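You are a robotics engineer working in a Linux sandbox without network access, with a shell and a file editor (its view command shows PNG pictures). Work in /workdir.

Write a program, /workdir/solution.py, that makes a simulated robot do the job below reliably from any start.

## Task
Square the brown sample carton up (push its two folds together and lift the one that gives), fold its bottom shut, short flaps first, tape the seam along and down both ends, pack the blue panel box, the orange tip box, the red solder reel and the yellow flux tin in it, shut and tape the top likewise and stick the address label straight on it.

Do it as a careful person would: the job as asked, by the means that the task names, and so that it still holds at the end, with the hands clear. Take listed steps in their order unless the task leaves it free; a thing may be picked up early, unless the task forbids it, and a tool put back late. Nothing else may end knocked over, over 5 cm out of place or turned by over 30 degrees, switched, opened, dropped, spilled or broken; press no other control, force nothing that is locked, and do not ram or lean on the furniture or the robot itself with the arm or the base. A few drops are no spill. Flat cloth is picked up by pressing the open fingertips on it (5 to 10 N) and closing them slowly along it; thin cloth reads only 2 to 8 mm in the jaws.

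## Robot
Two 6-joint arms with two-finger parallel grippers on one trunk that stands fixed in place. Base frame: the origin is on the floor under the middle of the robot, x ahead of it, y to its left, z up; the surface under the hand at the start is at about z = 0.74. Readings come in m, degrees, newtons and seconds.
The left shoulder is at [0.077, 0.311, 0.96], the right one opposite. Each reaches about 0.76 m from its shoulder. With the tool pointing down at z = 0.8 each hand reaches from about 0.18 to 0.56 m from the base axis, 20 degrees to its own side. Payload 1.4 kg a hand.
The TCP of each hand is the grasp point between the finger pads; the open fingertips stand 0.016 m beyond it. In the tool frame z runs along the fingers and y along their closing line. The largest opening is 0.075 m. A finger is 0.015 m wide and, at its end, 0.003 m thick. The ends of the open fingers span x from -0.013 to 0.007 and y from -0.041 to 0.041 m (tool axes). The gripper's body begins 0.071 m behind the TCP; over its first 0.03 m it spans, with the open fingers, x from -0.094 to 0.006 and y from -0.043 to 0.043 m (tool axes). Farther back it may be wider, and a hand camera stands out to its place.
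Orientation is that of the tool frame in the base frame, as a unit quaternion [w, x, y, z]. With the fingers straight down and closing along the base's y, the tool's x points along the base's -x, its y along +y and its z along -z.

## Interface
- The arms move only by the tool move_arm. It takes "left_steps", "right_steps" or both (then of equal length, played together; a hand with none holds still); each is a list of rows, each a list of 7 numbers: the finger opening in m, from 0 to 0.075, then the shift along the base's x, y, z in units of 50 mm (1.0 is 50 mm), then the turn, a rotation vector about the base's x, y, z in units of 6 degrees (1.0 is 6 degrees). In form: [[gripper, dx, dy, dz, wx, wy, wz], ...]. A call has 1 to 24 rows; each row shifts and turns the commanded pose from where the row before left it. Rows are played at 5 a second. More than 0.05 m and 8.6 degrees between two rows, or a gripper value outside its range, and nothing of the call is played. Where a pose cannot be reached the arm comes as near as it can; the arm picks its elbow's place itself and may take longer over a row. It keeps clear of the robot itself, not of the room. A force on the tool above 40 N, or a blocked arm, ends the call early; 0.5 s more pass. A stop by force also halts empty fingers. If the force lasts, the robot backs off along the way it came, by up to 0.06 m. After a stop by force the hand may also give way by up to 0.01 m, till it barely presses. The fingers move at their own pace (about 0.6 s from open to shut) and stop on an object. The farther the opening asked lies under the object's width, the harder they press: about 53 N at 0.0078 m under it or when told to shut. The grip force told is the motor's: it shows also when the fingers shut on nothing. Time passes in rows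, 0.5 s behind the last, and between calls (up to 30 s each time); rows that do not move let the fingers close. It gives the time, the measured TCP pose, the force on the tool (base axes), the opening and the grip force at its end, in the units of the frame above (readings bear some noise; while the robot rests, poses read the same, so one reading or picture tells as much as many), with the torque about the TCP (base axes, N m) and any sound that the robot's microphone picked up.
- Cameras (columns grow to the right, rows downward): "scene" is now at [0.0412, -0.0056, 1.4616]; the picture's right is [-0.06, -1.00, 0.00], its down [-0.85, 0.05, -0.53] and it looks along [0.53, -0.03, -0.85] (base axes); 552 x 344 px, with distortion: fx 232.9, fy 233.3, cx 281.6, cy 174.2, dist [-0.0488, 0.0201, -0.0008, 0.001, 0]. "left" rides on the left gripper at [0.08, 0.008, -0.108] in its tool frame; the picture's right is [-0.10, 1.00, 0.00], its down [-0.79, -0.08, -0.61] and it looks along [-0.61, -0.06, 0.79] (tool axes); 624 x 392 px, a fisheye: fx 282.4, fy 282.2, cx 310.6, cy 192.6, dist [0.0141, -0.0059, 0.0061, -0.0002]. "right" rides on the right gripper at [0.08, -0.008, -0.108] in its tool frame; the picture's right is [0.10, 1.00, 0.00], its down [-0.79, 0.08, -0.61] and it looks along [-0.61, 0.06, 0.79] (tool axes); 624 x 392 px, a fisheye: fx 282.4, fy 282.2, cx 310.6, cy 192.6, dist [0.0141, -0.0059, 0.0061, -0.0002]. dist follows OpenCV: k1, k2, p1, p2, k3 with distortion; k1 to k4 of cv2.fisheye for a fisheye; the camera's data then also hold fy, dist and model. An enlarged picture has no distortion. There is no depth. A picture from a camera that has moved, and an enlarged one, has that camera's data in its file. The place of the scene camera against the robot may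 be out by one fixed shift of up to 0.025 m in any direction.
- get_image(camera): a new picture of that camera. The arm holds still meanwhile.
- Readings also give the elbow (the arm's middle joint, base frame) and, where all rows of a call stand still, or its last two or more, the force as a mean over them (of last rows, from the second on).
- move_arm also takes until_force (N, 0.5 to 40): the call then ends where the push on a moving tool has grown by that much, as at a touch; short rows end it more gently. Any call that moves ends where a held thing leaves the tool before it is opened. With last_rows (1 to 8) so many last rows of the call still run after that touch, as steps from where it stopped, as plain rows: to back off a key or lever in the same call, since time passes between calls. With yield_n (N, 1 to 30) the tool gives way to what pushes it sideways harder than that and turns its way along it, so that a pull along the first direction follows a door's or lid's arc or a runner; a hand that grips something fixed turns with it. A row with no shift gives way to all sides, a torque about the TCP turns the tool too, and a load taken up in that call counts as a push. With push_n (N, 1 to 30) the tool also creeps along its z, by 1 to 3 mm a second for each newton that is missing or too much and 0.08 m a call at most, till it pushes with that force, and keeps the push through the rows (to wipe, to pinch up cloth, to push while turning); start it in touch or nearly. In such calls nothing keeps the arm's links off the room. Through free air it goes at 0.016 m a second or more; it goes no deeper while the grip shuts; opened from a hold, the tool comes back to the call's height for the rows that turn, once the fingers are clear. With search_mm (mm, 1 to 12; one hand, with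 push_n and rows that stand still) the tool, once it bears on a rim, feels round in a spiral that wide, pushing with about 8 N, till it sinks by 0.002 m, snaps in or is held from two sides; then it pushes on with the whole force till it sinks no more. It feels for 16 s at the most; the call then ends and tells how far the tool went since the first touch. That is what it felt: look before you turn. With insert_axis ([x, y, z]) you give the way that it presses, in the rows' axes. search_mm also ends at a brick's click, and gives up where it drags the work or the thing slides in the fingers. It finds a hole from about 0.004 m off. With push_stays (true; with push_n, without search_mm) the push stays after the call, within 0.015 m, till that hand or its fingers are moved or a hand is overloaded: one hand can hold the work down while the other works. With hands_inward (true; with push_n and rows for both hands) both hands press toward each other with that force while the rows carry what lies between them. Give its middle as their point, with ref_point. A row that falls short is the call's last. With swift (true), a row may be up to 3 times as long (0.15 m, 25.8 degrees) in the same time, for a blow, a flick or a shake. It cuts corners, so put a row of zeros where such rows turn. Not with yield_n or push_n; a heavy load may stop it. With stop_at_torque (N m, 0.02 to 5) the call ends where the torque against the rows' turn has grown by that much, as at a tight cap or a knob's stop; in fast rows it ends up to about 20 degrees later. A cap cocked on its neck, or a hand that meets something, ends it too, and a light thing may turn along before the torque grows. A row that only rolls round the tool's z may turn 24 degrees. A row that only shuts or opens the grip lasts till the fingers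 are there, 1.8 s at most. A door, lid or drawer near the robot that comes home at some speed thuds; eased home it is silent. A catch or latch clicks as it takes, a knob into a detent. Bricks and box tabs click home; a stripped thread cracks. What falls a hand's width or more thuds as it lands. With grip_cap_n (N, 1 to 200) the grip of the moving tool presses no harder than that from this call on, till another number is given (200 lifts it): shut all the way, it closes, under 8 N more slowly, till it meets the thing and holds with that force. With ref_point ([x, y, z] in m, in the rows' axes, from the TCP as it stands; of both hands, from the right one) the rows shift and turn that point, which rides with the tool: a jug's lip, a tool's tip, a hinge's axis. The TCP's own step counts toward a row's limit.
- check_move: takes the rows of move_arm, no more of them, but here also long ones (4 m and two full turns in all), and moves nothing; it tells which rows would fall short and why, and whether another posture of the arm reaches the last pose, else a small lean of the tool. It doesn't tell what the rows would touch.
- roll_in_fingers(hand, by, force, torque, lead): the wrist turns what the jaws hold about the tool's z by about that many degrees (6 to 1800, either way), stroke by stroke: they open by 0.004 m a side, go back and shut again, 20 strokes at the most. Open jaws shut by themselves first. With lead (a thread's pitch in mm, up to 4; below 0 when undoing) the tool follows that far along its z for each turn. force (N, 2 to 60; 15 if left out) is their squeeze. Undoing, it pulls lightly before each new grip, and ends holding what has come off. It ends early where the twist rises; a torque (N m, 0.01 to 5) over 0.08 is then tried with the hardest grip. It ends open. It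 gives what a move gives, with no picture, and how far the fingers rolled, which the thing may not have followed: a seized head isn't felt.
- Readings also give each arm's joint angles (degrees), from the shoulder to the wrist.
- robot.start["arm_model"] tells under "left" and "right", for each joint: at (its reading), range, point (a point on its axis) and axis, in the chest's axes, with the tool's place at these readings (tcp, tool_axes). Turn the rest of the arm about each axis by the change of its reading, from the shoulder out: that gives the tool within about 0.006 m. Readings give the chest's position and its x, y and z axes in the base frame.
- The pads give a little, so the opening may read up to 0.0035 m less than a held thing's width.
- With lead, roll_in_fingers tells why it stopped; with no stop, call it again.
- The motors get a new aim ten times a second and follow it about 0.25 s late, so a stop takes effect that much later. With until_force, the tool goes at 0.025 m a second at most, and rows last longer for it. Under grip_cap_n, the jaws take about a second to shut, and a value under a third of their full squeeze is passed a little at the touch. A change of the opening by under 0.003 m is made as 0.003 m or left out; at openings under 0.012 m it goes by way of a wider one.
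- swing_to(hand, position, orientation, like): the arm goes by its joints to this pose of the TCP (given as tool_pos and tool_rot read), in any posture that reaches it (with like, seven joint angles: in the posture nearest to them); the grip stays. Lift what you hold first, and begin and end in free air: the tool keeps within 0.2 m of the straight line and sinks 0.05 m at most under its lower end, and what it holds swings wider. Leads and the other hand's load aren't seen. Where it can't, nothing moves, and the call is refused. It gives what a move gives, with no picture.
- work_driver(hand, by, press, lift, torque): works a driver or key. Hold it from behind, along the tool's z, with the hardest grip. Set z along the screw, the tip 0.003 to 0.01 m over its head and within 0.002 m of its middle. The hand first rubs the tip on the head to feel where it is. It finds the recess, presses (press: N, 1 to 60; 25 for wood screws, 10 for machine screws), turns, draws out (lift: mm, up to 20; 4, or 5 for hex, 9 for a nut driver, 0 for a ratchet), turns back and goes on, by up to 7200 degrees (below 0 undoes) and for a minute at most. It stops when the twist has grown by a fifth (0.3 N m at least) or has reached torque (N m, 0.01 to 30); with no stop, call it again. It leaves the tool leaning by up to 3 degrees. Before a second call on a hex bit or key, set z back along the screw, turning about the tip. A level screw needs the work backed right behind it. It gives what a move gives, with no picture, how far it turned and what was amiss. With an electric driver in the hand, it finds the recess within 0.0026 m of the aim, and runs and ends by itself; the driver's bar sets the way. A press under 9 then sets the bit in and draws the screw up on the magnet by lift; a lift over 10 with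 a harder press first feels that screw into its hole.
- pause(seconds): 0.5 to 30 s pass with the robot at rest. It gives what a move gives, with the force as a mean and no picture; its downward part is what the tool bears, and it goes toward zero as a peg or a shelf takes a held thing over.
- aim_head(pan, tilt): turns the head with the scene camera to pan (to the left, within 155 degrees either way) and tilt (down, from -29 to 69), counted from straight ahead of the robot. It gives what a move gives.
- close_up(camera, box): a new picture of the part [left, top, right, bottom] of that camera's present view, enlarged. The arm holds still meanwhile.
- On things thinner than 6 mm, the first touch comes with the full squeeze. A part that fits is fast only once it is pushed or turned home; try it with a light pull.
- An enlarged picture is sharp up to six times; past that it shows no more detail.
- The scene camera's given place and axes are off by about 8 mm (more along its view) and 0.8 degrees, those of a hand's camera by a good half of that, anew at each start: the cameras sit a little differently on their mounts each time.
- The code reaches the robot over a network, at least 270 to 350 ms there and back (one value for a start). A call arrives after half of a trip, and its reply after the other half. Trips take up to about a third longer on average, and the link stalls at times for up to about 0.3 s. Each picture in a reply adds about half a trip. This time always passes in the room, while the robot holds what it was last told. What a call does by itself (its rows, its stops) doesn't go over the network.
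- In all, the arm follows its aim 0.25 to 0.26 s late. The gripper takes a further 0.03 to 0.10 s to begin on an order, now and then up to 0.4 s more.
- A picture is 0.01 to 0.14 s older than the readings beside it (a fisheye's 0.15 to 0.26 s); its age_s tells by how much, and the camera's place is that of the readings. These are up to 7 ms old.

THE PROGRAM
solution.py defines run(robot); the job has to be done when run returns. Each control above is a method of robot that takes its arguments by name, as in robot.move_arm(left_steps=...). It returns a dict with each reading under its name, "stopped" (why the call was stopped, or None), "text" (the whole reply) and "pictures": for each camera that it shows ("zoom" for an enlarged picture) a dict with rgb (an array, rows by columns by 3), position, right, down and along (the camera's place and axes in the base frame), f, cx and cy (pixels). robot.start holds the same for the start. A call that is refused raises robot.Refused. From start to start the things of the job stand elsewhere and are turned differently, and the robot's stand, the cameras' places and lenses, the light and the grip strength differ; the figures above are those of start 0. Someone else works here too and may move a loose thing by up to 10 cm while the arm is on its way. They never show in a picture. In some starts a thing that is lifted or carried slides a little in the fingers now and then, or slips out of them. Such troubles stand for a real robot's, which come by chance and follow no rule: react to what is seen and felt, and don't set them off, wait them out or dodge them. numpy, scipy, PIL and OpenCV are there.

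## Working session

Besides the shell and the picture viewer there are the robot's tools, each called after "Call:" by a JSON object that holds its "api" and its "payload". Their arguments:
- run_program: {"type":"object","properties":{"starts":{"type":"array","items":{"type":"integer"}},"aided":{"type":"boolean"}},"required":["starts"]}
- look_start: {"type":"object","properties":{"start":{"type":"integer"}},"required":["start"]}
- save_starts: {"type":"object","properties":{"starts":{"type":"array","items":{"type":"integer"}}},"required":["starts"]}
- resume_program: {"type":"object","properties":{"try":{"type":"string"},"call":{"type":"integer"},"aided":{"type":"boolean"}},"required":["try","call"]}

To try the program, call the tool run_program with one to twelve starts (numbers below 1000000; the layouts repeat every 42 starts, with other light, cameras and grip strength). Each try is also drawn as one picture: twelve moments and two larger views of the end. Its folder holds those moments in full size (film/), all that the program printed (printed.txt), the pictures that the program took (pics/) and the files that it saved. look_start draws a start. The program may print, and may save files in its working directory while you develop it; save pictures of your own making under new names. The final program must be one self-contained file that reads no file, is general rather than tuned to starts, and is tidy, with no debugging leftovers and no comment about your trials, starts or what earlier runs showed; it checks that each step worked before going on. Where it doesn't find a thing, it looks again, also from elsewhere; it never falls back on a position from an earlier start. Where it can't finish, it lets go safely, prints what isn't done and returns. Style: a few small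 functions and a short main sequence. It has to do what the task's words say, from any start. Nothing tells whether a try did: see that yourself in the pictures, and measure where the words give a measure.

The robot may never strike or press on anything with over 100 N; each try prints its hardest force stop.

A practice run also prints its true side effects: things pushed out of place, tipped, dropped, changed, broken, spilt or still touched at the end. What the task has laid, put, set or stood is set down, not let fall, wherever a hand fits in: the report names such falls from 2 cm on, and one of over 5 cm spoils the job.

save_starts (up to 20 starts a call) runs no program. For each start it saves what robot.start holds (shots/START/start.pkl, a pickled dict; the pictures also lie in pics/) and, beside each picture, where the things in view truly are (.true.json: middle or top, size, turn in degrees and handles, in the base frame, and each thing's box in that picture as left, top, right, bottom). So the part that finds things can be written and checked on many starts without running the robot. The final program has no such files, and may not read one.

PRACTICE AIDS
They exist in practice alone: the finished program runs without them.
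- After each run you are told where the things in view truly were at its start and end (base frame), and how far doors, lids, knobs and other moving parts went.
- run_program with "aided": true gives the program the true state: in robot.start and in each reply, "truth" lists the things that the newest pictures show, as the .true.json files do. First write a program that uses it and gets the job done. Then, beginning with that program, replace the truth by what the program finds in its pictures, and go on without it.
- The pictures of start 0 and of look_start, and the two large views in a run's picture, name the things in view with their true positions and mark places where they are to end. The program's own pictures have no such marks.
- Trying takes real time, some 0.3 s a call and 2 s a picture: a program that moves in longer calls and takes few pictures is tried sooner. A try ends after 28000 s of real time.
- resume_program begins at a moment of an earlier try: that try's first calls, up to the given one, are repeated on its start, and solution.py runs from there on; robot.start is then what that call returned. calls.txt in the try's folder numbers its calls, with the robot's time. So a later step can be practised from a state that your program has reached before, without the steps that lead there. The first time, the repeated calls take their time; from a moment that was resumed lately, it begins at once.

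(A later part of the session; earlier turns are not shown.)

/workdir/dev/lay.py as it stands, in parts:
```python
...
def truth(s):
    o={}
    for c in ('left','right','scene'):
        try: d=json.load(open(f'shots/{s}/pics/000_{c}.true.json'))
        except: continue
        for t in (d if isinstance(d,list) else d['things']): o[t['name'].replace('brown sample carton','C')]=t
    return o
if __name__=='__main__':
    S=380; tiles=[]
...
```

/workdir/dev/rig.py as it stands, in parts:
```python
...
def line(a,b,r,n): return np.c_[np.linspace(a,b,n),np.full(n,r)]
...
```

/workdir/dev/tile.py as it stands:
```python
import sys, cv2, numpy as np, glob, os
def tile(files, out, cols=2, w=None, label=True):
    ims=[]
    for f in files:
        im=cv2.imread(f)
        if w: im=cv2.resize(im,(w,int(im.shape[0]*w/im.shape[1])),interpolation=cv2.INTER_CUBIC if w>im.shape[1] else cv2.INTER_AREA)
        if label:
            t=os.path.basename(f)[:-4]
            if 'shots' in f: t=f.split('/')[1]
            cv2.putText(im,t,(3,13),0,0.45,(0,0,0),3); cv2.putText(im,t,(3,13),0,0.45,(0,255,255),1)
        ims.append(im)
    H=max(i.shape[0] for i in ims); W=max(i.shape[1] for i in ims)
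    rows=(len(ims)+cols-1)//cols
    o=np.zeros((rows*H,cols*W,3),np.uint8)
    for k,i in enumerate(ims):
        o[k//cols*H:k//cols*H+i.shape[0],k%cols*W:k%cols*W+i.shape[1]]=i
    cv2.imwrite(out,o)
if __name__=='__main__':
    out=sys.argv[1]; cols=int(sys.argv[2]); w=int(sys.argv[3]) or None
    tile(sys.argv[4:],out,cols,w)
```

```bash
mkdir -p /workdir/src; cd /workdir; cat > src/a_geom.py <<'E'
"""Squares up, tapes, packs and labels the sample carton with two arms.

Lengths are in metres and angles in degrees, in the robot's base frame.
"""
from typing import NamedTuple

import cv2
import numpy as np
from scipy.optimize import least_squares


# ---------------------------------------------------------------- geometry

X, Y, Z = np.eye(3)
NONE = np.zeros(3)
SIDE = {'left': 1, 'right': -1}
OTHER = {'left': 'right', 'right': 'left'}
TABLE = .74


class Trouble(Exception):
    """A step could not be done."""


def vec(*values):
    return np.array(values, float)


def norm(v):
    return float(np.linalg.norm(v))


def unit(v):
    return v / norm(v)


def sin(angle):
    return np.sin(np.radians(angle))


def cos(angle):
    return np.cos(np.radians(angle))


def wrap(angle, period=360):
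    return (angle + period / 2) % period - period / 2


def heading(angle):
    return vec(cos(angle), sin(angle), 0)


def azimuth(v):
    return np.degrees(np.arctan2(v[1], v[0]))


def rot(axis, angle):
    return cv2.Rodrigues(unit(axis) * np.radians(angle))[0]


def rotvec(matrix):
    return cv2.Rodrigues(np.ascontiguousarray(matrix))[0].ravel()


def from_quaternion(q):
    return cv2.Rodrigues(2 * np.arctan2(norm(q[1:]), q[0]) * unit(vec(*q[1:]) + 1e-12))[0]


def to_quaternion(matrix):
    turn = rotvec(matrix) + 1e-12
    return [float(np.cos(norm(turn) / 2)), *map(float, unit(turn) * np.sin(norm(turn) / 2))]


def frame(z, x):
    """Axes with this z, and an x as near to the given one as can be."""
    z = unit(z)
    x = unit(x - z * (x @ z))
    return np.column_stack([x, np.cross(z, x), z])


def leaning(x, tilt=0, toward=None, lean=0):
    """A tool that points down, its camera on side x; the tip is tilted away from x, and leant toward a side."""
    axes = rot(np.cross(Z, x), tilt) @ frame(-Z, x)
    return axes if toward is None else rot(np.cross(toward, Z), lean) @ axes


class Box(NamedTuple):
    middle: np.ndarray
    half: np.ndarray
    axes: np.ndarray = np.eye(3)

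    def corners(self):
        signs = np.array([[i, j, k] for i in (-1, 1) for j in (-1, 1) for k in (-1, 1)])
        return self.middle + (signs * self.half) @ self.axes.T

    def gap(self, balls):
        """Distance from the box of each ball (x, y, z, radius); below 0 where they overlap."""
        out = np.abs((balls[..., :3] - self.middle) @ self.axes) - self.half
        return np.linalg.norm(np.maximum(out, 0), axis=-1) + np.minimum(out.max(-1), 0) - balls[..., 3]


def beads(a, b, radius, count):
    return np.c_[np.linspace(a, b, count), np.broadcast_to(radius, count)]


def placed(balls, origin, axes):
    centres = np.einsum('...ij,nj->...ni', axes, balls[:, :3]) + origin[..., None, :]
    return np.concatenate([centres, np.broadcast_to(balls[:, 3:], (*centres.shape[:-1], 1))], -1)


# ---------------------------------------------------------------- the arms' build

LOW = vec(-148, -88, 16, -88, 2, -118)
HIGH = vec(173, 118, 175, 88, 178, 118)
STIFFNESS = vec(80, 80, 80, 10, 10, 10)         # N m per radian
FRICTION = vec(1, 1, 1, .15, .15, .15)          # N m
TIP = vec(0, 0, .016)                           # the fingertips, in the tool's frame
TRUNK = [Box(vec(0, 0, .88), vec(.15, .4, .025)), Box(vec(0, 0, 1.25), vec(.05, .05, .35))]


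class Aim(NamedTuple):
    """Where a point that rides with the tool is to be, and the force that it is to press with."""
    point: np.ndarray
    axes: np.ndarray
    grip: float = 0.
    at: np.ndarray = TIP
    push: np.ndarray = NONE

    @property
    def tcp(self):
        return self.point - self.axes @ self.at

    def moved(self, shift):
        return self._replace(point=self.point + shift)

    def pressing(self, push):
        return self._replace(push=push)

    def opened(self, grip):
        return self._replace(grip=grip)


def spin(axis, angles):
    """Rotations about the axis with this index, for an array of angles."""
    i, j = (axis + 1) % 3, (axis + 2) % 3
    out = np.zeros((*np.shape(angles), 3, 3))
    out[..., axis, axis] = 1
    out[..., i, i] = out[..., j, j] = cos(angles)
    out[..., j, i] = sin(angles)
    out[..., i, j] = -out[..., j, i]
    return out


def forward(hand, q):
    """TCP, tool axes, and (shoulder, elbow, wrist pitch joint, wrist, forearm's up) at joint angles q."""
    s = SIDE[hand]
    axes = spin(2, -s * q[..., 0])
    shoulder = vec(.06, .3 * s, .96) + .02 * axes[..., 0]
    axes = axes @ spin(1, q[..., 1])
    elbow = shoulder + .264 * axes[..., 2]
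    fore = axes @ spin(1, q[..., 2] - 90)
    pitch = elbow + fore @ vec(.245, 0, .06)
    axes = fore @ spin(1, q[..., 3])
    wrist = pitch + .074 * axes[..., 0]
    axes = axes @ spin(2, s * (q[..., 4] - 90)) @ spin(0, -s * q[..., 5])
    tool = axes @ np.array([Z, Y, -X])
    return wrist + axes @ vec(.1663, 0, -.044), tool, (shoulder, elbow, pitch, wrist, fore[..., 2])


def inverse(hand, tcp, axes):
    """Joint angles for a pose, whether in their range or not; the arm is stretched where it is too far."""
    s = SIDE[hand]
    wrist = tcp - axes @ vec(.044, 0, .1663) - vec(.06, .3 * s, .96)
    yaw = azimuth(wrist)
    wrist, axes = wrist @ spin(2, yaw), spin(2, -yaw) @ axes
    side = np.degrees(np.arcsin(np.clip(axes[1, 2], -1, 1)))
    pitch = wrap(np.degrees(np.arctan2(-axes[2, 2], axes[0, 2])) - 90) + 90
    rest = (spin(1, pitch) @ spin(2, side)).T @ axes
    roll = np.degrees(np.arctan2(rest[2, 1], rest[1, 1]))
    reach = wrist - vec(.02 + .074 * cos(pitch), 0, -.074 * sin(pitch))
    bend = np.arccos(np.clip((.264 ** 2 + reach @ reach - .245 ** 2 - .06 ** 2) / (.528 * norm(reach)), -1, 1))
    upper = np.degrees(np.arctan2(reach[0], reach[2]) - bend)
    fore = reach - .264 * vec(sin(upper), 0, cos(upper))
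    lower = np.degrees(np.arctan2(-fore[2], fore[0]) + np.arctan2(.06, .245))
    return vec(-s * yaw, upper, wrap(lower - upper) + 90, wrap(pitch - lower), 90 + s * side, -s * roll)


def joints(hand, aim):
    return inverse(hand, aim.tcp, aim.axes)


def play_in_joints(hand, aim):
    """How many degrees the nearest joint is from the end of its range."""
    q = joints(hand, aim)
    return min((q - LOW).min(), (HIGH - q).min())


def jacobian(hand, q, at):
    tcp, axes, _ = forward(hand, q + np.vstack([np.zeros(6), .01 * np.eye(6)]))
    points = tcp + axes @ at
    turns = (axes[1:] @ axes[0].T)[:, (2, 0, 1), (1, 2, 0)]
    return np.c_[points[1:] - points[0], turns].T / np.radians(.01)


def hand_balls(width):
    """The gripper and its camera as balls, in the tool's frame."""
    parts = [beads((-.044, 0, -.11), (-.044, 0, -.166), .04, 3), beads((0, 0, -.135), (.07, 0, -.128), .01, 4),
             vec(.091, 0, -.122, .02)]
    thick = np.linspace(.003, .013, 7)
    for s in (1, -1):
        y = s * width / 2
        parts += [beads((.004, y + s * .002, .013), (-.005, y + s * .013, -.06), thick, 7),
                  beads((-.005, y + s * .002, .013), (-.08, y + s * .013, -.06), thick, 7),
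                  beads((-.012, s * .025, -.088), (-.076, s * .025, -.088), .02, 4)]
    return np.vstack(parts)


def arm_balls(hand, q, tool_balls):
    """An arm with the balls that ride on its tool, at joint angles q."""
    tcp, axes, (shoulder, elbow, pitch, wrist, up) = forward(hand, q)
    centres = np.concatenate([np.linspace(shoulder, elbow, 6, axis=-2)[..., 2:, :],
                              np.linspace(elbow + .04 * up, pitch, 7, axis=-2), wrist[..., None, :]], -2)
    links = np.concatenate([centres, np.full((*centres.shape[:-1], 1), .046)], -1)
    return np.concatenate([links, placed(tool_balls, tcp, axes)], -2)
E
cat > src/b_arms.py <<'E'


# ---------------------------------------------------------------- moving the arms

class Arms:
    """Moves the soft arms: by checked ways through free air, and with feedback where they touch."""

    def __init__(self, robot):
        self.robot = robot
        self.reading = robot.start
        self.sent = {hand: (*self.pose(hand), min(.075, self.width(hand))) for hand in SIDE}
        self.lead = {hand: np.zeros(6) for hand in SIDE}       # how far the joints' commands run ahead
        self.aim = {}
        self.load = {}                                         # balls of what a hand holds
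        self.unsure = set()                                    # hands whose commanded pose a stop has changed
        self.sounds = ''
        self.random = np.random.default_rng(0)

    def call(self, name, **arguments):
        reply = getattr(self.robot, name)(**arguments)
        if 't' in reply:
            self.reading = reply
            self.sounds += ''.join(line for line in reply['text'].split('\n') if line.startswith('heard'))
        return reply

    def pose(self, hand):
        return vec(*self.reading[hand + '_tool_pos']), from_quaternion(self.reading[hand + '_tool_rot'])

    def point(self, hand, at=TIP):
        tcp, axes = self.pose(hand)
        return tcp + axes @ at

    def width(self, hand):
        return self.reading[hand + '_gripper_width']

    def play(self, paths, step, **options):
        """Runs each hand through its list of (tcp, axes, opening); False if that was cut short."""
        rows, poses = {hand: [] for hand in paths}, {hand: [] for hand in paths}
        last = {hand: self.sent[hand] for hand in paths}
        for stage in zip(*paths.values()):
            stage = dict(zip(paths, stage))
            moves = {hand: (to[0] - last[hand][0], rotvec(to[1] @ last[hand][1].T)) for hand, to in stage.items()}
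            count = max(max(norm(shift), norm(turn) * .3) for shift, turn in moves.values()) // step + 1
            for hand, (shift, turn) in moves.items():
                tcp, axes, grip = last[hand]
                for part in np.arange(1, count + 1) / count:
                    opening = float(np.clip(grip + part * (stage[hand][2] - grip), 0, .075))
                    rows[hand].append([opening, *map(float, np.r_[shift / .05, np.degrees(turn) / 6] / count)])
                    poses[hand].append((tcp + part * shift, cv2.Rodrigues(part * turn)[0] @ axes, opening))
            last = stage
        for first in range(0, len(rows[hand]), 24):
            reply = self.call('move_arm', **{h + '_steps': rows[h][first:first + 24] for h in paths}, **options)
            stopped = reply['stopped'] or 'out of reach' in reply['text']
            for hand in paths:
                end = poses[hand][:first + 24][-1]
                self.sent[hand] = (*self.pose(hand), end[2]) if stopped else end
            if stopped:
                self.unsure |= set(paths)
                return False
        return True

    def command(self, hand, aim):
        """The pose to ask for so that the hand comes to its aim and presses there."""
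        q = joints(hand, aim)
        strain = np.degrees(jacobian(hand, q, aim.at)[:3].T @ aim.push / STIFFNESS)
        return (*forward(hand, np.clip(q + self.lead[hand] + strain, LOW + .5, HIGH - .5))[:2], aim.grip)

    def glide(self, *stages, step=.015, **options):
        """Straight from one stage ({hand: aim}) to the next, without feedback."""
        self.aim.update(stages[-1])
        return self.play({hand: [self.command(hand, stage[hand]) for stage in stages] for hand in stages[0]},
                         step, **options)

    def correct(self, hand, aim, limit):
        """Adds to the lead what the hand lags behind its aim, except along its push. Returns that lag."""
        tcp, axes = self.pose(hand)
        error = np.r_[aim.point - tcp - axes @ aim.at, rotvec(aim.axes @ axes.T)]
        lag = error[:3].copy()
        jac = jacobian(hand, joints(hand, aim), aim.at)
        if aim.push.any():
            along = np.r_[unit(aim.push), NONE]
            spring = along @ np.linalg.inv(jac / STIFFNESS @ jac.T)
            error -= along * (spring @ error) / (spring @ along)
            lag -= along[:3] * (lag @ along[:3])
        lead = self.lead[hand] + .8 * np.degrees(np.linalg.solve(jac, error))
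        force = np.linalg.lstsq(jac[:3].T / FRICTION[:, None], STIFFNESS * np.radians(lead) / FRICTION, rcond=None)[0]
        self.lead[hand] = lead * min(1, limit / (norm(force) + 1e-9))
        return norm(lag)

    def follow(self, *stages, within=.004, limit=14, tries=3, step=.012):
        """From stage to stage with feedback, straining by `limit` newtons at most. Returns the last lag."""
        for stage in stages:
            for _ in range(tries):
                self.glide(stage, step=step)
                lag = max(self.correct(hand, aim, limit) for hand, aim in stage.items())
                if lag < within:
                    break
        return lag

    def grip(self, hand, width, **options):
        self.aim[hand] = self.aim[hand].opened(width)
        self.play({hand: [(*self.sent[hand][:2], width)]}, 1, **options)

    def wait(self, seconds):
        self.call('pause', seconds=seconds)

    def tool_balls(self, hand, width):
        return np.vstack([hand_balls(width), *([self.load[hand]] if hand in self.load else [])])

    def clearance(self, hand, q, width, obstacles, other=True):
        """The least gap to the obstacles, the trunk and the other arm, at each of the joint angles q."""
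        balls = arm_balls(hand, q, self.tool_balls(hand, width))
        gaps = np.min([box.gap(balls).min(-1) for box in obstacles + TRUNK], 0)
        if other:
            other = OTHER[hand]
            still = arm_balls(other, inverse(other, *self.pose(other)), self.tool_balls(other, self.width(other)))
            apart = np.linalg.norm(balls[..., None, :3] - still[:, :3], axis=-1) - balls[..., 3:] - still[:, 3]
            gaps = np.minimum(gaps, apart.min((-1, -2)))
        return gaps

    def plan(self, hand, aim, obstacles):
        """A short way in joint angles that keeps off everything, or None."""
        start, goal = inverse(hand, *self.pose(hand)), joints(hand, aim)
        width = max(aim.grip, self.width(hand))
        ends = self.clearance(hand, np.array([start, goal]), width, obstacles) - .004

        def route(vias):
            nodes = [start, *vias, goal]
            return np.vstack([np.linspace(a, b, int(np.abs((b - a) * vec(1, 1, 1, .6, .6, .4)).max() / 2.5) + 2)[1:]
                              for a, b in zip(nodes, nodes[1:])])

        def free(way, margin):
            run = np.linalg.norm(np.diff(forward(hand, way)[0], axis=0, prepend=self.pose(hand)[0][None]), axis=1).cumsum()
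            need = np.minimum(margin, np.minimum(ends[0] + run / 6, ends[1] + (run[-1] - run) / 6))
            return all((self.clearance(hand, way[part], width, obstacles) > need[part]).all()
                       for part in (slice(2, None, 5), slice(None)))

        if free(route([]), .035):
            return route([])
        for margin, spread in ((.035, 12), (.03, 25), (.015, 15), (.015, 40)):
            tries = [np.clip(start + np.outer(np.sort(self.random.random(count)), goal - start)
                             + self.random.normal(0, spread, (count, 6)) - vec(0, spread / 2, 0, 0, 0, 0),
                             LOW + 5, HIGH - 5) for count in (1, 2) * 100]
            for way in sorted(map(route, tries), key=len):
                if free(way, margin):
                    return way
        return None

    def travel(self, hand, aim, obstacles):
        """Takes one hand through free air to its aim."""
        for _ in range(3):
            way = self.plan(hand, aim, obstacles)
            if way is None:
                raise Trouble('no free way for the %s arm' % hand)
            self.lead[hand], self.aim[hand] = np.zeros(6), aim
            tcps, axes, _ = forward(hand, np.clip(way[::-2][::-1], LOW + .5, HIGH - .5))
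            if self.play({hand: [(*pose, aim.grip) for pose in zip(tcps, axes)]}, .04):
                return self.settle(hand)
        raise Trouble('the %s arm was stopped on its way' % hand)

    def settle(self, hand):
        """After a stop, tells the robot afresh which pose is commanded."""
        if hand in self.unsure:
            tcp, axes, _ = self.sent[hand]
            try:
                self.call('swing_to', hand=hand, position=list(map(float, tcp)), orientation=to_quaternion(axes),
                          like=self.reading[hand + '_joint angles'])
                self.unsure.discard(hand)
            except self.robot.Refused:
                pass
E
cat > dev/t1.py <<'E'
import pickle,time
old={}; exec(open('/workdir/dev/base.py').read(),old)
exec(open('/workdir/src/a_geom.py').read()); exec(open('/workdir/src/b_arms.py').read())
r=np.random.default_rng(0); e=0
for i in range(300):
    q=LOW+(HIGH-LOW)*r.random(6); q[1]=r.uniform(-20,80); q[2]=r.uniform(20,120); h=['left','right'][i%2]
    p,R,_=forward(h,q); p0,R0=old['fk'](h,q); e=max(e,abs(p-p0).max(),abs(R-R0).max())
    q2=inverse(h,p,R); q0=old['ik'](h,p,R)
    if abs(q2-q0).max()>1e-4: print('diff',q,q2,q0)
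    assert abs(from_quaternion(to_quaternion(R))-R).max()<1e-5 and abs(old['q2R'](to_quaternion(R))-R).max()<1e-5
print(e, abs(leaning(X,20,Y,30)-old['rot'](np.cross(Z,Y),-30)@old['rot'](np.cross(Z,-X),-20)@old['frame'](-Z,X)).max())
print(inverse('left',vec(.9,.3,.8),leaning(-X,30)))
t=time.time(); [inverse(h,p,R) for _ in range(1000)]; print(time.time()-t)
t=time.time(); [jacobian(h,q,TIP) for _ in range(1000)]; print(time.time()-t)
E
python3 dev/t1.py; cat dev/names.py
```

```text
6.661338147750939e-16 1.1102230246251565e-16
[-0.     84.5732 13.7608 51.666  90.     -0.    ]
0.06290364265441895
0.07555365562438965
import sys,symtable,builtins
src=open(sys.argv[1]).read(); top=symtable.symtable(src,'s','exec')
known={s.get_name() for s in top.get_symbols() if s.is_assigned() or s.is_imported() or s.is_namespace()}|set(dir(builtins))|{'STATE'}
def walk(t):
    for s in t.get_symbols():
        if s.is_global() and s.is_referenced() and s.get_name() not in known: print('UNDEFINED',s.get_name(),'in',t.get_name())
    for c in t.get_children(): walk(c)
walk(top)
```

```bash
cd /workdir; cat > dev/dbg.py <<'E'


# ---- development hooks
import pickle, time, traceback
np.set_printoptions(precision=4, suppress=True, linewidth=220)
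class D: n=0; truth={}; fresh={}; pics=[]; hist={}; t=0
def log(*a):
    s=' '.join(str(np.round(x,4)) if isinstance(x,(np.ndarray,float)) else str(x) for x in a)
    open('log.txt','a').write(s+'\n')
def mm(v): return np.round(np.asarray(v)*1000).astype(int)
_call=Arms.call
def call(s,name,**k):
    r=_call(s,name,**k); D.n+=1; D.t=r.get('t',D.t)
    T={t['name'].replace('brown sample carton','C'):t for t in r.get('truth',[])}
    if r.get('pictures'):
        D.fresh=T; D.truth.update(T)
        if getattr(D,'keep',0):
            for pic in r['pictures'].values(): D.pics.append(dict(n=D.n,tag=getattr(D,'tag',''),pic=pic,truth=T,reading={k:v for k,v in s.reading.items() if k not in('pictures','text','truth','arm_model')}))
    extra=[l for l in r['text'].split('\n') if not l.startswith(('left_','right_','chest','head','t: ','left joints','right joints','truth','stops so far'))]
    if extra and name not in('close_up','get_image') and extra!=['heard: rip']: log('  !',D.n,name,str(extra)[:300])
    return r
Arms.call=call
def st(a,tag=''):
    o=[f'#{D.n} t={D.t}',tag]
    for h in SIDE:
        if h in a.aim: o+=[h[0].upper(),mm(a.point(h,a.aim[h].at)),'e',mm(a.point(h,a.aim[h].at)-a.aim[h].point),'F',np.round(a.reading[h+'_ft_force']).astype(int),'w',a.width(h)]
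    log(*o)
def ct():
    c=D.fresh.get('C'); o=[]
    if c: o+=['C',c['centre'],c['yaw'],c['tilt']]
    o+=[''.join(w[0] for w in k.split()[1:])+'=%d'%t['now'] for k,t in sorted(D.fresh.items()) if 'now' in t]
    log('    true',*o)
def dump(): pickle.dump(D.pics,open('pics.pkl','wb'))
E
cat > dev/x1.py <<'E'
def run(robot):
    a=Arms(robot); D.keep=1
    room=[Box(vec(.5,0,.72),vec(.5,1,.1)),Box(vec(.85,0,.9),vec(.25,.3,.15))]
    park=lambda h: Aim(vec(.22,.52*SIDE[h],.98),leaning(heading(-140*SIDE[h])))
    t=time.time()
    for h in SIDE: a.travel(h,park(h),room)
    a.call('aim_head',pan=0,tilt=55); D.tag='wide'; ref=a.call('get_image',camera='scene')['pictures']['scene']
    def zoom(P,half):
        d=P-ref['position']; k=ref['f']/(d@ref['along']); u,v=k*(d@ref['right'])+ref['cx'],k*(d@ref['down'])+ref['cy']; k*=half
        return a.call('close_up',camera='scene',box=[int(max(0,u-1.6*k)),int(max(0,v-k)),int(min(552,u+1.6*k)),int(min(344,v+k))])
    D.tag='survey'
    for y in(.3,0,-.3): zoom(vec(.45,y,.75),.26)
    D.tag='cal'
    for L,R in (((.30,.12,.87),(.46,-.10,.87)),((.46,.10,.87),(.30,-.12,.87)),((.36,.0,.87),(.42,-.33,.87)),((.38,.12,.97),(.38,-.12,.97)),((.50,.32,.88),(.38,0,.87))):
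        A={h:Aim(vec(*p),leaning(heading(110*SIDE[h]),40)) for h,p in zip(SIDE,(L,R))}
        for h in (SIDE if L[1]>0 else ('right','left')): a.travel(h,A[h],room)
        st(a); zoom((vec(*L)+R)/2,.16)
    for h in SIDE: a.travel(h,park(h),room)
    log(time.time()-t); dump()
E
cat > dev/fake.py <<'E'
"""kinematic dry run: python3 dev/fake.py START"""
import pickle,sys,numpy as np,cv2,os,time
S={}; exec(open('/workdir/solution.py').read(),S); os.makedirs('/tmp/fake',exist_ok=True)
class Fake:
    class Refused(Exception): pass
    def __init__(s,n):
        s.start=pickle.load(open(f'/workdir/shots/{n}/start.pkl','rb')); s.r=dict(s.start); s.n=0
        s.P={h:(np.array(s.r[h+'_tool_pos']),S['from_quaternion'](s.r[h+'_tool_rot'])) for h in('left','right')}
    def rep(s):
        for h,(p,R) in s.P.items(): s.r[h+'_tool_pos']=list(p); s.r[h+'_tool_rot']=S['to_quaternion'](R)
        s.n+=1; return {**s.r,'text':'t: 0','stopped':None,'pictures':{},'truth':[]}
    def move_arm(s,**k):
        for h in s.P:
            rows=k.get(h+'_steps',[]); assert len(rows)<=24
            for r in rows:
                assert np.linalg.norm(r[1:4])<=1 and np.linalg.norm(r[4:])*6<=8.6 and 0<=r[0]<=.075,r
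                p,R=s.P[h]; s.P[h]=(p+np.array(r[1:4])*.05,cv2.Rodrigues(np.radians(r[4:])*6)[0]@R); s.r[h+'_gripper_width']=r[0]; s.r['t']+=.1
        return s.rep()
    def pause(s,**k): return s.rep()
    aim_head=swing_to=pause
    def get_image(s,camera): return {'text':'','pictures':{camera:s.start['pictures'][camera]}}
    def close_up(s,camera,box): return {'text':'','pictures':{'zoom':s.start['pictures'][camera]}}
if __name__=='__main__':
    os.chdir('/tmp/fake')
    for n in sys.argv[1:]:
        open('log.txt','w'); f=Fake(n); t=time.time(); S['run'](f); print(n,'calls',f.n,'%.1fs'%(time.time()-t))
E
cat > dev/mk <<'E'
#!/bin/bash
cd /workdir; cat src/*.py "$@" > solution.py; python3 -m py_compile solution.py && python3 dev/names.py solution.py && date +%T
E
dev/mk dev/dbg.py dev/x1.py; python3 dev/fake.py 1 2 6 8 9 12 13 14 15 18 19; cat /tmp/fake/log.txt
```

```text
11:56:11
1 calls 16 0.1s
2 calls 16 0.1s
6 calls 16 0.1s
8 calls 16 0.1s
9 calls 16 0.1s
12 calls 16 0.1s
13 calls 16 0.1s
14 calls 16 0.1s
15 calls 16 0.1s
18 calls 16 0.1s
19 calls 16 0.1s
#260 t=7.19999999999999  L [300 120 870] e [0 0 0] F [-1  0  1] w 0.0 R [ 460 -100  870] e [0 0 0] F [0 0 1] w 0.0
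#263 t=8.799999999999985  L [460 100 870] e [0 0 0] F [-1  0  1] w 0.0 R [ 300 -120  870] e [0 0 0] F [0 0 1] w 0.0
#266 t=10.19999999999998  L [360   0 870] e [0 0 0] F [-1  0  1] w 0.0 R [ 420 -330  870] e [0 0 0] F [0 0 1] w 0.0
#269 t=11.499999999999975  L [380 120 970] e [0 0 0] F [-1  0  1] w 0.0 R [ 380 -120  970] e [0 0 0] F [0 0 1] w 0.0
#272 t=12.69999999999997  L [500 320 880] e [0 0 0] F [-1  0  1] w 0.0 R [380   0 870] e [0 0 0] F [0 0 1] w 0.0
0.0947
```

Call:
{"api": "run_program", "payload": {"starts": [1,2,8,9,13,15], "aided": true}}

```text
start 1: the program ran to its end; ended at 53 s after 25 calls; force stops 0; side effects: none; picture: runs/043_start1/film.png
truly, at the start (base frame, m): blue panel box middle [0.692, 0.183, 0.759], turned -10.0 degrees; brown sample carton inside top [0.463, 0.144, 0.818], turned -92.0 degrees; orange tip box middle [0.599, -0.431, 0.752], turned -138.0 degrees; red solder reel middle [0.619, 0.311, 0.756], turned 157.0 degrees; yellow flux tin middle [0.443, -0.392, 0.755], turned 170.0 degrees; address label middle [0.448, 0.335, 0.815], turned -90.0 degrees; brown sample carton back bottom flap middle [0.414, -0.005, 0.751], turned to 0.0 degrees (shut 90.0, open 0.0); brown sample carton back wall middle [0.501, -0.007, 0.751], turned to 178.0 degrees (shut 90.0, open 0.0); brown sample carton front bottom flap middle [0.419, 0.145, 0.742], turned to 0.0 degrees (shut 90.0, open 0.0); brown sample carton left bottom flap middle [0.424, 0.18, 0.748], turned to 0.0 degrees (shut 90.0, open 0.0); label feeder middle [0.481, 0.335, 0.777], turned -90.0 degrees; brown sample carton back top flap middle [0.587, -0.01, 0.751], turned to 0.0 degrees (shut 90.0, open 0.0); red tape gun middle [0.519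, -0.256, 0.769], turned 10.0 degrees; brown sample carton left wall middle [0.506, 0.178, 0.748], turned to 2.0 degrees (shut 90.0, open 0.0); brown sample carton front top flap middle [0.592, 0.14, 0.742], turned to 0.0 degrees (shut 90.0, open 0.0)
truly, at the end (base frame, m): brown sample carton middle [0.505, 0.143, 0.742], turned -92.0 degrees; blue panel box middle [0.692, 0.183, 0.759], turned -10.0 degrees; brown sample carton inside top [0.463, 0.144, 0.818], turned -92.0 degrees; orange tip box middle [0.599, -0.431, 0.752], turned -138.0 degrees; red solder reel middle [0.619, 0.311, 0.756], turned 157.0 degrees; yellow flux tin middle [0.443, -0.392, 0.755], turned 170.0 degrees; address label middle [0.448, 0.335, 0.815], turned -90.0 degrees; label feeder middle [0.481, 0.335, 0.777], turned -90.0 degrees
truly, parts that move: brown sample carton back bottom flap turns from 90 (shut) to 0 (open) degrees: 0 at the start, 0 to 0 on the way, 0 at the end; brown sample carton back wall turns from 90 (shut) to 0 (open) degrees: 178 at the start, 178 to 178 on the way, 178 at the end; brown sample carton front bottom flap turns from 90 (shut) to 0 (open) degrees: 0 at the start, 0 to 0 on the way, 0 at the end; brown sample carton left bottom flap turns from 90 (shut) to 0 (open) degrees: 0 at the start, 0 to 0 on the way, 0 at the end; brown sample carton back top flap turns from 90 (shut) to 0 (open) degrees: 0 at the start, 0 to 0 on the way, 0 at the end; brown sample carton left wall turns from 90 (shut) to 0 (open) degrees: 2 at the start, 2 to 2 on the way, 2 at the end; brown sample carton front top flap turns from 90 (shut) to 0 (open) degrees: 0 at the start, 0 to 0 on the way, 0 at the end; brown sample carton left top flap turns from 90 (shut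) to 0 (open) degrees: 0 at the start, 0 to 0 on the way, 0 at the end

start 2: the program ran to its end; ended at 56 s after 28 calls; force stops 0; side effects: none; picture: runs/043_start2/film.png
truly, at the start (base frame, m): blue panel box middle [0.688, 0.23, 0.759], turned 129.0 degrees; brown sample carton inside top [0.448, 0.078, 0.818], turned -108.0 degrees; orange tip box middle [0.605, -0.501, 0.752], turned 126.0 degrees; red solder reel middle [0.488, 0.402, 0.756], turned -18.0 degrees; yellow flux tin middle [0.416, -0.482, 0.755], turned -78.0 degrees; address label middle [0.445, 0.285, 0.815], turned -96.0 degrees; label feeder middle [0.477, 0.282, 0.777], turned -96.0 degrees; brown sample carton left bottom flap middle [0.42, 0.124, 0.748], turned to 0.0 degrees (shut 90.0, open 0.0); brown sample carton front bottom flap middle [0.406, 0.091, 0.742], turned to 0.0 degrees (shut 90.0, open 0.0); brown sample carton back bottom flap middle [0.36, -0.052, 0.751], turned to 0.0 degrees (shut 90.0, open 0.0); brown sample carton left wall middle [0.499, 0.099, 0.748], turned to 2.0 degrees (shut 90.0, open 0.0); brown sample carton back wall middle [0.443, -0.078, 0.751], turned to 178.0 degrees (shut 90.0, open 0.0); brown sample carton left top flap middle [0.577, 0.074, 0.748], turned to 0.0 degrees (shut 90.0, open 0.0); brown sample carton front top flap middle [0.57, 0.039, 0.742], turned to 0.0 degrees (shut 90.0, open 0.0); brown sample carton back top flap middle [0.525, -0.104, 0.751], turned to 0.0 degrees (shut 90.0, open 0.0); red tape gun middle [0.469, -0.306, 0.769], turned 10.0 degrees
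truly, at the end (base frame, m): brown sample carton middle [0.488, 0.065, 0.742], turned -108.0 degrees; blue panel box middle [0.688, 0.23, 0.759], turned 129.0 degrees; brown sample carton inside top [0.448, 0.078, 0.818], turned -108.0 degrees; orange tip box middle [0.605, -0.501, 0.752], turned 126.0 degrees; red solder reel middle [0.488, 0.402, 0.756], turned -18.0 degrees; yellow flux tin middle [0.416, -0.482, 0.755], turned -78.0 degrees; address label middle [0.445, 0.285, 0.815], turned -96.0 degrees; label feeder middle [0.477, 0.282, 0.777], turned -96.0 degrees; red tape gun middle [0.469, -0.306, 0.769], turned 10.0 degrees
truly, parts that move: brown sample carton left bottom flap turns from 90 (shut) to 0 (open) degrees: 0 at the start, 0 to 0 on the way, 0 at the end; brown sample carton front bottom flap turns from 90 (shut) to 0 (open) degrees: 0 at the start, 0 to 0 on the way, 0 at the end; brown sample carton back bottom flap turns from 90 (shut) to 0 (open) degrees: 0 at the start, 0 to 0 on the way, 0 at the end; brown sample carton left wall turns from 90 (shut) to 0 (open) degrees: 2 at the start, 2 to 2 on the way, 2 at the end; brown sample carton back wall turns from 90 (shut) to 0 (open) degrees: 178 at the start, 178 to 178 on the way, 178 at the end; brown sample carton left top flap turns from 90 (shut) to 0 (open) degrees: 0 at the start, 0 to 0 on the way, 0 at the end; brown sample carton front top flap turns from 90 (shut) to 0 (open) degrees: 0 at the start, 0 to 0 on the way, 0 at the end; brown sample carton back top flap turns from 90 (shut) to 0 (open) degrees: 0 at the start, 0 to 0 on the way, 0 at the end

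start 8: the program ran to its end; ended at 49 s after 25 calls; force stops 0; side effects: none; picture: runs/043_start8/film.png
truly, at the start (base frame, m): blue panel box middle [0.54, 0.332, 0.759], turned -57.0 degrees; brown sample carton inside top [0.267, 0.156, 0.818], turned -106.0 degrees; orange tip box middle [0.258, -0.423, 0.752], turned -114.0 degrees; red solder reel middle [0.389, 0.353, 0.756], turned -101.0 degrees; yellow flux tin middle [0.466, -0.479, 0.755], turned 55.0 degrees; address label middle [0.235, 0.345, 0.815], turned -88.0 degrees; brown sample carton left wall middle [0.317, 0.178, 0.748], turned to 2.0 degrees (shut 90.0, open 0.0); red tape gun middle [0.319, -0.256, 0.769], turned 10.0 degrees; label feeder middle [0.268, 0.346, 0.777], turned -88.0 degrees; brown sample carton left bottom flap middle [0.237, 0.201, 0.748], turned to 0.0 degrees (shut 90.0, open 0.0); brown sample carton left top flap middle [0.396, 0.156, 0.748], turned to 0.0 degrees (shut 90.0, open 0.0); brown sample carton front bottom flap middle [0.224, 0.168, 0.742], turned to 0.0 degrees (shut 90.0, open 0.0); brown sample carton front top flap middle [0.39, 0.121, 0.742], turned to 0.0 degrees (shut 90.0, open 0.0); brown sample carton back wall middle [0.266, 0.0, 0.751], turned to 178.0 degrees (shut 90.0, open 0.0); brown sample carton back bottom flap middle [0.183, 0.024, 0.751], turned to 0.0 degrees (shut 90.0, open 0.0); brown sample carton back top flap middle [0.349, -0.023, 0.751], turned to 0.0 degrees (shut 90.0, open 0.0)
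truly, at the end (base frame, m): blue panel box middle [0.54, 0.332, 0.759], turned -57.0 degrees; brown sample carton inside top [0.267, 0.156, 0.818], turned -106.0 degrees; orange tip box middle [0.258, -0.423, 0.752], turned -114.0 degrees; red solder reel middle [0.389, 0.353, 0.756], turned -101.0 degrees; yellow flux tin middle [0.466, -0.479, 0.755], turned 55.0 degrees; address label middle [0.235, 0.345, 0.815], turned -88.0 degrees; label feeder middle [0.268, 0.346, 0.777], turned -88.0 degrees; red tape gun middle [0.319, -0.256, 0.769], turned 10.0 degrees; brown sample carton left bottom flap middle [0.237, 0.201, 0.748], turned to 0.0 degrees (shut 90.0, open 0.0); brown sample carton left wall middle [0.317, 0.178, 0.748], turned to 2.0 degrees (shut 90.0, open 0.0); brown sample carton front bottom flap middle [0.224, 0.168, 0.742], turned to 0.0 degrees (shut 90.0, open 0.0)
truly, parts that move: brown sample carton left wall turns from 90 (shut) to 0 (open) degrees: 2 at the start, 2 to 2 on the way, 2 at the end; brown sample carton left bottom flap turns from 90 (shut) to 0 (open) degrees: 0 at the start, 0 to 0 on the way, 0 at the end; brown sample carton left top flap turns from 90 (shut) to 0 (open) degrees: 0 at the start, 0 to 0 on the way, 0 at the end; brown sample carton front bottom flap turns from 90 (shut) to 0 (open) degrees: 0 at the start, 0 to 0 on the way, 0 at the end; brown sample carton front top flap turns from 90 (shut) to 0 (open) degrees: 0 at the start, 0 to 0 on the way, 0 at the end; brown sample carton back wall turns from 90 (shut) to 0 (open) degrees: 178 at the start, 178 to 178 on the way, 178 at the end; brown sample carton back bottom flap turns from 90 (shut) to 0 (open) degrees: 0 at the start, 0 to 0 on the way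, 0 at the end; brown sample carton back top flap turns from 90 (shut) to 0 (open) degrees: 0 at the start, 0 to 0 on the way, 0 at the end

start 9: the program ran to its end; ended at 54 s after 27 calls; force stops 0; side effects: none; picture: runs/043_start9/film.png
truly, at the start (base frame, m): blue panel box middle [0.586, 0.061, 0.759], turned -110.0 degrees; brown sample carton inside top [0.368, 0.05, 0.818], turned -90.0 degrees; orange tip box middle [0.47, -0.479, 0.752], turned -31.0 degrees; red solder reel middle [0.484, 0.419, 0.756], turned 13.0 degrees; yellow flux tin middle [0.362, -0.455, 0.755], turned -89.0 degrees; address label middle [0.348, 0.285, 0.815], turned -90.0 degrees; brown sample carton left bottom flap middle [0.328, 0.085, 0.748], turned to 0.0 degrees (shut 90.0, open 0.0); brown sample carton front bottom flap middle [0.324, 0.05, 0.742], turned to 0.0 degrees (shut 90.0, open 0.0); red tape gun middle [0.419, -0.306, 0.769], turned 10.0 degrees; brown sample carton left wall middle [0.41, 0.085, 0.748], turned to 2.0 degrees (shut 90.0, open 0.0); label feeder middle [0.381, 0.285, 0.777], turned -90.0 degrees; brown sample carton back bottom flap middle [0.324, -0.1, 0.751], turned to 0.0 degrees (shut 90.0, open 0.0); brown sample carton left top flap middle [0.492, 0.085, 0.748], turned to 0.0 degrees (shut 90.0, open 0.0); brown sample carton front top flap middle [0.496, 0.05, 0.742], turned to 0.0 degrees (shut 90.0, open 0.0); brown sample carton back wall middle [0.41, -0.1, 0.751], turned to 178.0 degrees (shut 90.0, open 0.0); brown sample carton right bottom flap middle [0.328, -0.135, 0.744], turned to -0.0 degrees (shut 90.0, open 0.0)
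truly, at the end (base frame, m): brown sample carton middle [0.41, 0.05, 0.742], turned -90.0 degrees; blue panel box middle [0.586, 0.061, 0.759], turned -110.0 degrees; brown sample carton inside top [0.368, 0.05, 0.818], turned -90.0 degrees; orange tip box middle [0.47, -0.479, 0.752], turned -31.0 degrees; red solder reel middle [0.484, 0.419, 0.756], turned 13.0 degrees; yellow flux tin middle [0.362, -0.455, 0.755], turned -89.0 degrees; address label middle [0.348, 0.285, 0.815], turned -90.0 degrees; label feeder middle [0.381, 0.285, 0.777], turned -90.0 degrees; red tape gun middle [0.419, -0.306, 0.769], turned 10.0 degrees
truly, parts that move: brown sample carton left bottom flap turns from 90 (shut) to 0 (open) degrees: 0 at the start, 0 to 0 on the way, 0 at the end; brown sample carton front bottom flap turns from 90 (shut) to 0 (open) degrees: 0 at the start, 0 to 0 on the way, 0 at the end; brown sample carton left wall turns from 90 (shut) to 0 (open) degrees: 2 at the start, 2 to 2 on the way, 2 at the end; brown sample carton back bottom flap turns from 90 (shut) to 0 (open) degrees: 0 at the start, 0 to 0 on the way, 0 at the end; brown sample carton left top flap turns from 90 (shut) to 0 (open) degrees: 0 at the start, 0 to 0 on the way, 0 at the end; brown sample carton front top flap turns from 90 (shut) to 0 (open) degrees: 0 at the start, 0 to 0 on the way, 0 at the end; brown sample carton back wall turns from 90 (shut) to 0 (open) degrees: 178 at the start, 178 to 178 on the way, 178 at the end; brown sample carton right bottom flap turns from 90 (shut) to 0 (open) degrees: -0 at the start, -0 to -0 on the way, -0 at the end

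start 13: the program ran to its end; ended at 52 s after 25 calls; force stops 0; side effects: none; picture: runs/043_start13/film.png
truly, at the start (base frame, m): brown sample carton middle [0.44, 0.001, 0.742], turned -7.0 degrees; blue panel box middle [0.506, 0.24, 0.759], turned -164.0 degrees; brown sample carton inside top [0.435, -0.041, 0.818], turned -7.0 degrees; orange tip box middle [0.449, -0.481, 0.752], turned -138.0 degrees; red solder reel middle [0.318, 0.333, 0.756], turned 10.0 degrees; yellow flux tin middle [0.699, -0.32, 0.755], turned -163.0 degrees; address label middle [0.401, 0.372, 0.815], turned -94.0 degrees; brown sample carton left top flap middle [0.416, 0.087, 0.748], turned to 0.0 degrees (shut 90.0, open 0.0); brown sample carton left wall middle [0.406, 0.005, 0.748], turned to 2.0 degrees (shut 90.0, open 0.0); brown sample carton front top flap middle [0.451, 0.086, 0.742], turned to 0.0 degrees (shut 90.0, open 0.0); brown sample carton left bottom flap middle [0.395, -0.077, 0.748], turned to 0.0 degrees (shut 90.0, open 0.0); brown sample carton front bottom flap middle [0.43, -0.085, 0.742], turned to 0.1 degrees (shut 90.0, open 0.0); red tape gun middle [0.419, -0.256, 0.769], turned 10.0 degrees; label feeder middle [0.434, 0.369, 0.777], turned -94.0 degrees; brown sample carton back top flap middle [0.6, 0.068, 0.751], turned to 0.0 degrees (shut 90.0, open 0.0); brown sample carton back wall middle [0.589, -0.018, 0.751], turned to 178.0 degrees (shut 90.0, open 0.0)
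truly, at the end (base frame, m): brown sample carton middle [0.44, 0.001, 0.742], turned -7.0 degrees; blue panel box middle [0.506, 0.24, 0.759], turned -164.0 degrees; brown sample carton inside top [0.435, -0.041, 0.818], turned -7.0 degrees; orange tip box middle [0.449, -0.481, 0.752], turned -138.0 degrees; red solder reel middle [0.318, 0.333, 0.756], turned 10.0 degrees; yellow flux tin middle [0.699, -0.32, 0.755], turned -163.0 degrees; address label middle [0.401, 0.372, 0.815], turned -94.0 degrees; label feeder middle [0.434, 0.369, 0.777], turned -94.0 degrees; red tape gun middle [0.419, -0.256, 0.769], turned 10.0 degrees
truly, parts that move: brown sample carton left top flap turns from 90 (shut) to 0 (open) degrees: 0 at the start, 0 to 0 on the way, 0 at the end; brown sample carton left wall turns from 90 (shut) to 0 (open) degrees: 2 at the start, 2 to 2 on the way, 2 at the end; brown sample carton front top flap turns from 90 (shut) to 0 (open) degrees: 0 at the start, 0 to 0 on the way, 0 at the end; brown sample carton left bottom flap turns from 90 (shut) to 0 (open) degrees: 0 at the start, 0 to 0 on the way, 0 at the end; brown sample carton front bottom flap turns from 90 (shut) to 0 (open) degrees: 0.1 at the start, 0.1 to 0.1 on the way, 0.1 at the end; brown sample carton back top flap turns from 90 (shut) to 0 (open) degrees: 0 at the start, 0 to 0 on the way, 0 at the end; brown sample carton back wall turns from 90 (shut) to 0 (open) degrees: 178 at the start, 178 to 178 on the way, 178 at the end; brown sample carton back bottom flap turns from 90 (shut) to 0 (open) degrees: 0 at the start, 0 to 0 on the way, 0 at the end

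start 15: the program ran to its end; ended at 51 s after 25 calls; force stops 0; side effects: none; picture: runs/043_start15/film.png
truly, at the start (base frame, m): brown sample carton middle [0.372, 0.114, 0.742], turned -64.0 degrees; blue panel box middle [0.558, 0.073, 0.759], turned -60.0 degrees; brown sample carton inside top [0.334, 0.096, 0.818], turned -64.0 degrees; orange tip box middle [0.673, -0.413, 0.752], turned 159.0 degrees; red solder reel middle [0.448, 0.379, 0.756], turned -38.0 degrees; yellow flux tin middle [0.28, -0.434, 0.755], turned -175.0 degrees; address label middle [0.23, 0.358, 0.815], turned -92.0 degrees; brown sample carton left wall middle [0.357, 0.145, 0.748], turned to 2.0 degrees (shut 90.0, open 0.0); brown sample carton left top flap middle [0.431, 0.181, 0.748], turned to 0.0 degrees (shut 90.0, open 0.0); label feeder middle [0.263, 0.357, 0.777], turned -92.0 degrees; brown sample carton left bottom flap middle [0.283, 0.11, 0.748], turned to 0.0 degrees (shut 90.0, open 0.0); brown sample carton front top flap middle [0.45, 0.151, 0.742], turned to 0.0 degrees (shut 90.0, open 0.0); brown sample carton front bottom flap middle [0.294, 0.076, 0.742], turned to 0.0 degrees (shut 90.0, open 0.0); red tape gun middle [0.369, -0.256, 0.769], turned 10.0 degrees; brown sample carton back wall middle [0.437, -0.022, 0.751], turned to 178.0 degrees (shut 90.0, open 0.0); brown sample carton back top flap middle [0.515, 0.016, 0.751], turned to 0.0 degrees (shut 90.0, open 0.0)
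truly, at the end (base frame, m): brown sample carton middle [0.372, 0.114, 0.742], turned -64.0 degrees; blue panel box middle [0.558, 0.073, 0.759], turned -60.0 degrees; brown sample carton inside top [0.334, 0.096, 0.818], turned -64.0 degrees; orange tip box middle [0.673, -0.413, 0.752], turned 159.0 degrees; red solder reel middle [0.448, 0.379, 0.756], turned -38.0 degrees; yellow flux tin middle [0.28, -0.434, 0.755], turned -175.0 degrees; address label middle [0.23, 0.358, 0.815], turned -92.0 degrees; label feeder middle [0.263, 0.357, 0.777], turned -92.0 degrees; red tape gun middle [0.369, -0.256, 0.769], turned 10.0 degrees
truly, parts that move: brown sample carton left wall turns from 90 (shut) to 0 (open) degrees: 2 at the start, 2 to 2 on the way, 2 at the end; brown sample carton left top flap turns from 90 (shut) to 0 (open) degrees: 0 at the start, 0 to 0 on the way, 0 at the end; brown sample carton left bottom flap turns from 90 (shut) to 0 (open) degrees: 0 at the start, 0 to 0 on the way, 0 at the end; brown sample carton front top flap turns from 90 (shut) to 0 (open) degrees: 0 at the start, 0 to 0 on the way, 0 at the end; brown sample carton front bottom flap turns from 90 (shut) to 0 (open) degrees: 0 at the start, 0 to 0 on the way, 0 at the end; brown sample carton back wall turns from 90 (shut) to 0 (open) degrees: 178 at the start, 178 to 178 on the way, 178 at the end; brown sample carton back top flap turns from 90 (shut) to 0 (open) degrees: 0 at the start, 0 to 0 on the way, 0 at the end; brown sample carton right bottom flap turns from 90 (shut) to 0 (open) degrees: -0 at the start, -0 to -0 on the way, -0 at the end
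```

```bash
cd /workdir; cat runs/043_start9/log.txt; python3 dev/tile.py view/a.png 3 552 $(ls runs/043_start9/pics/*.png | grep -E "scene|zoom" | grep -v /000_)
```

```text
  ! 1 move_arm ['the left forearm leant on something, up to 21 N']
  ! 2 move_arm ['the left forearm leant on something, up to 22 N']
  ! 3 aim_head ['the left forearm leant on something, up to 20 N']
  ! 8 move_arm ['the left forearm leant on something, up to 20 N']
#10 t=22.5  L [300 121 870] e [0 1 0] F [0 0 0] w 0.0 R [ 461 -100  874] e [1 0 4] F [2 0 2] w 0.0
#13 t=27.8  L [459 100 870] e [-1  0  0] F [-2 -1  0] w 0.0 R [ 300 -120  870] e [0 0 0] F [2 0 1] w 0.0
#16 t=32.7  L [360  -1 870] e [ 0 -1  0] F [ 0 -1  0] w 0.0 R [ 420 -330  872] e [0 0 2] F [-1  1  0] w 0.0
#19 t=37.4  L [380 118 968] e [ 0 -2 -2] F [ 0 -1  0] w 0.0 R [ 377 -119  971] e [-3  1  1] F [-2 -1 -2] w 0.0
#22 t=41.8  L [500 322 880] e [0 2 0] F [-2  0  0] w 0.0 R [381  -1 872] e [ 1 -1  2] F [-1  0  0] w 0.0
  ! 24 move_arm ['the left forearm leant on something, up to 23 N', 'stopped in row 16 (left hand): the arm was blocked; the commanded pose is now the measured one']
  ! 25 move_arm ['the left forearm leant on something, up to 26 N']
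  ! 26 swing_to ['the left forearm leant on something, up to 22 N']
  ! 27 move_arm ['the left forearm leant on something, up to 21 N']
37.8863
```

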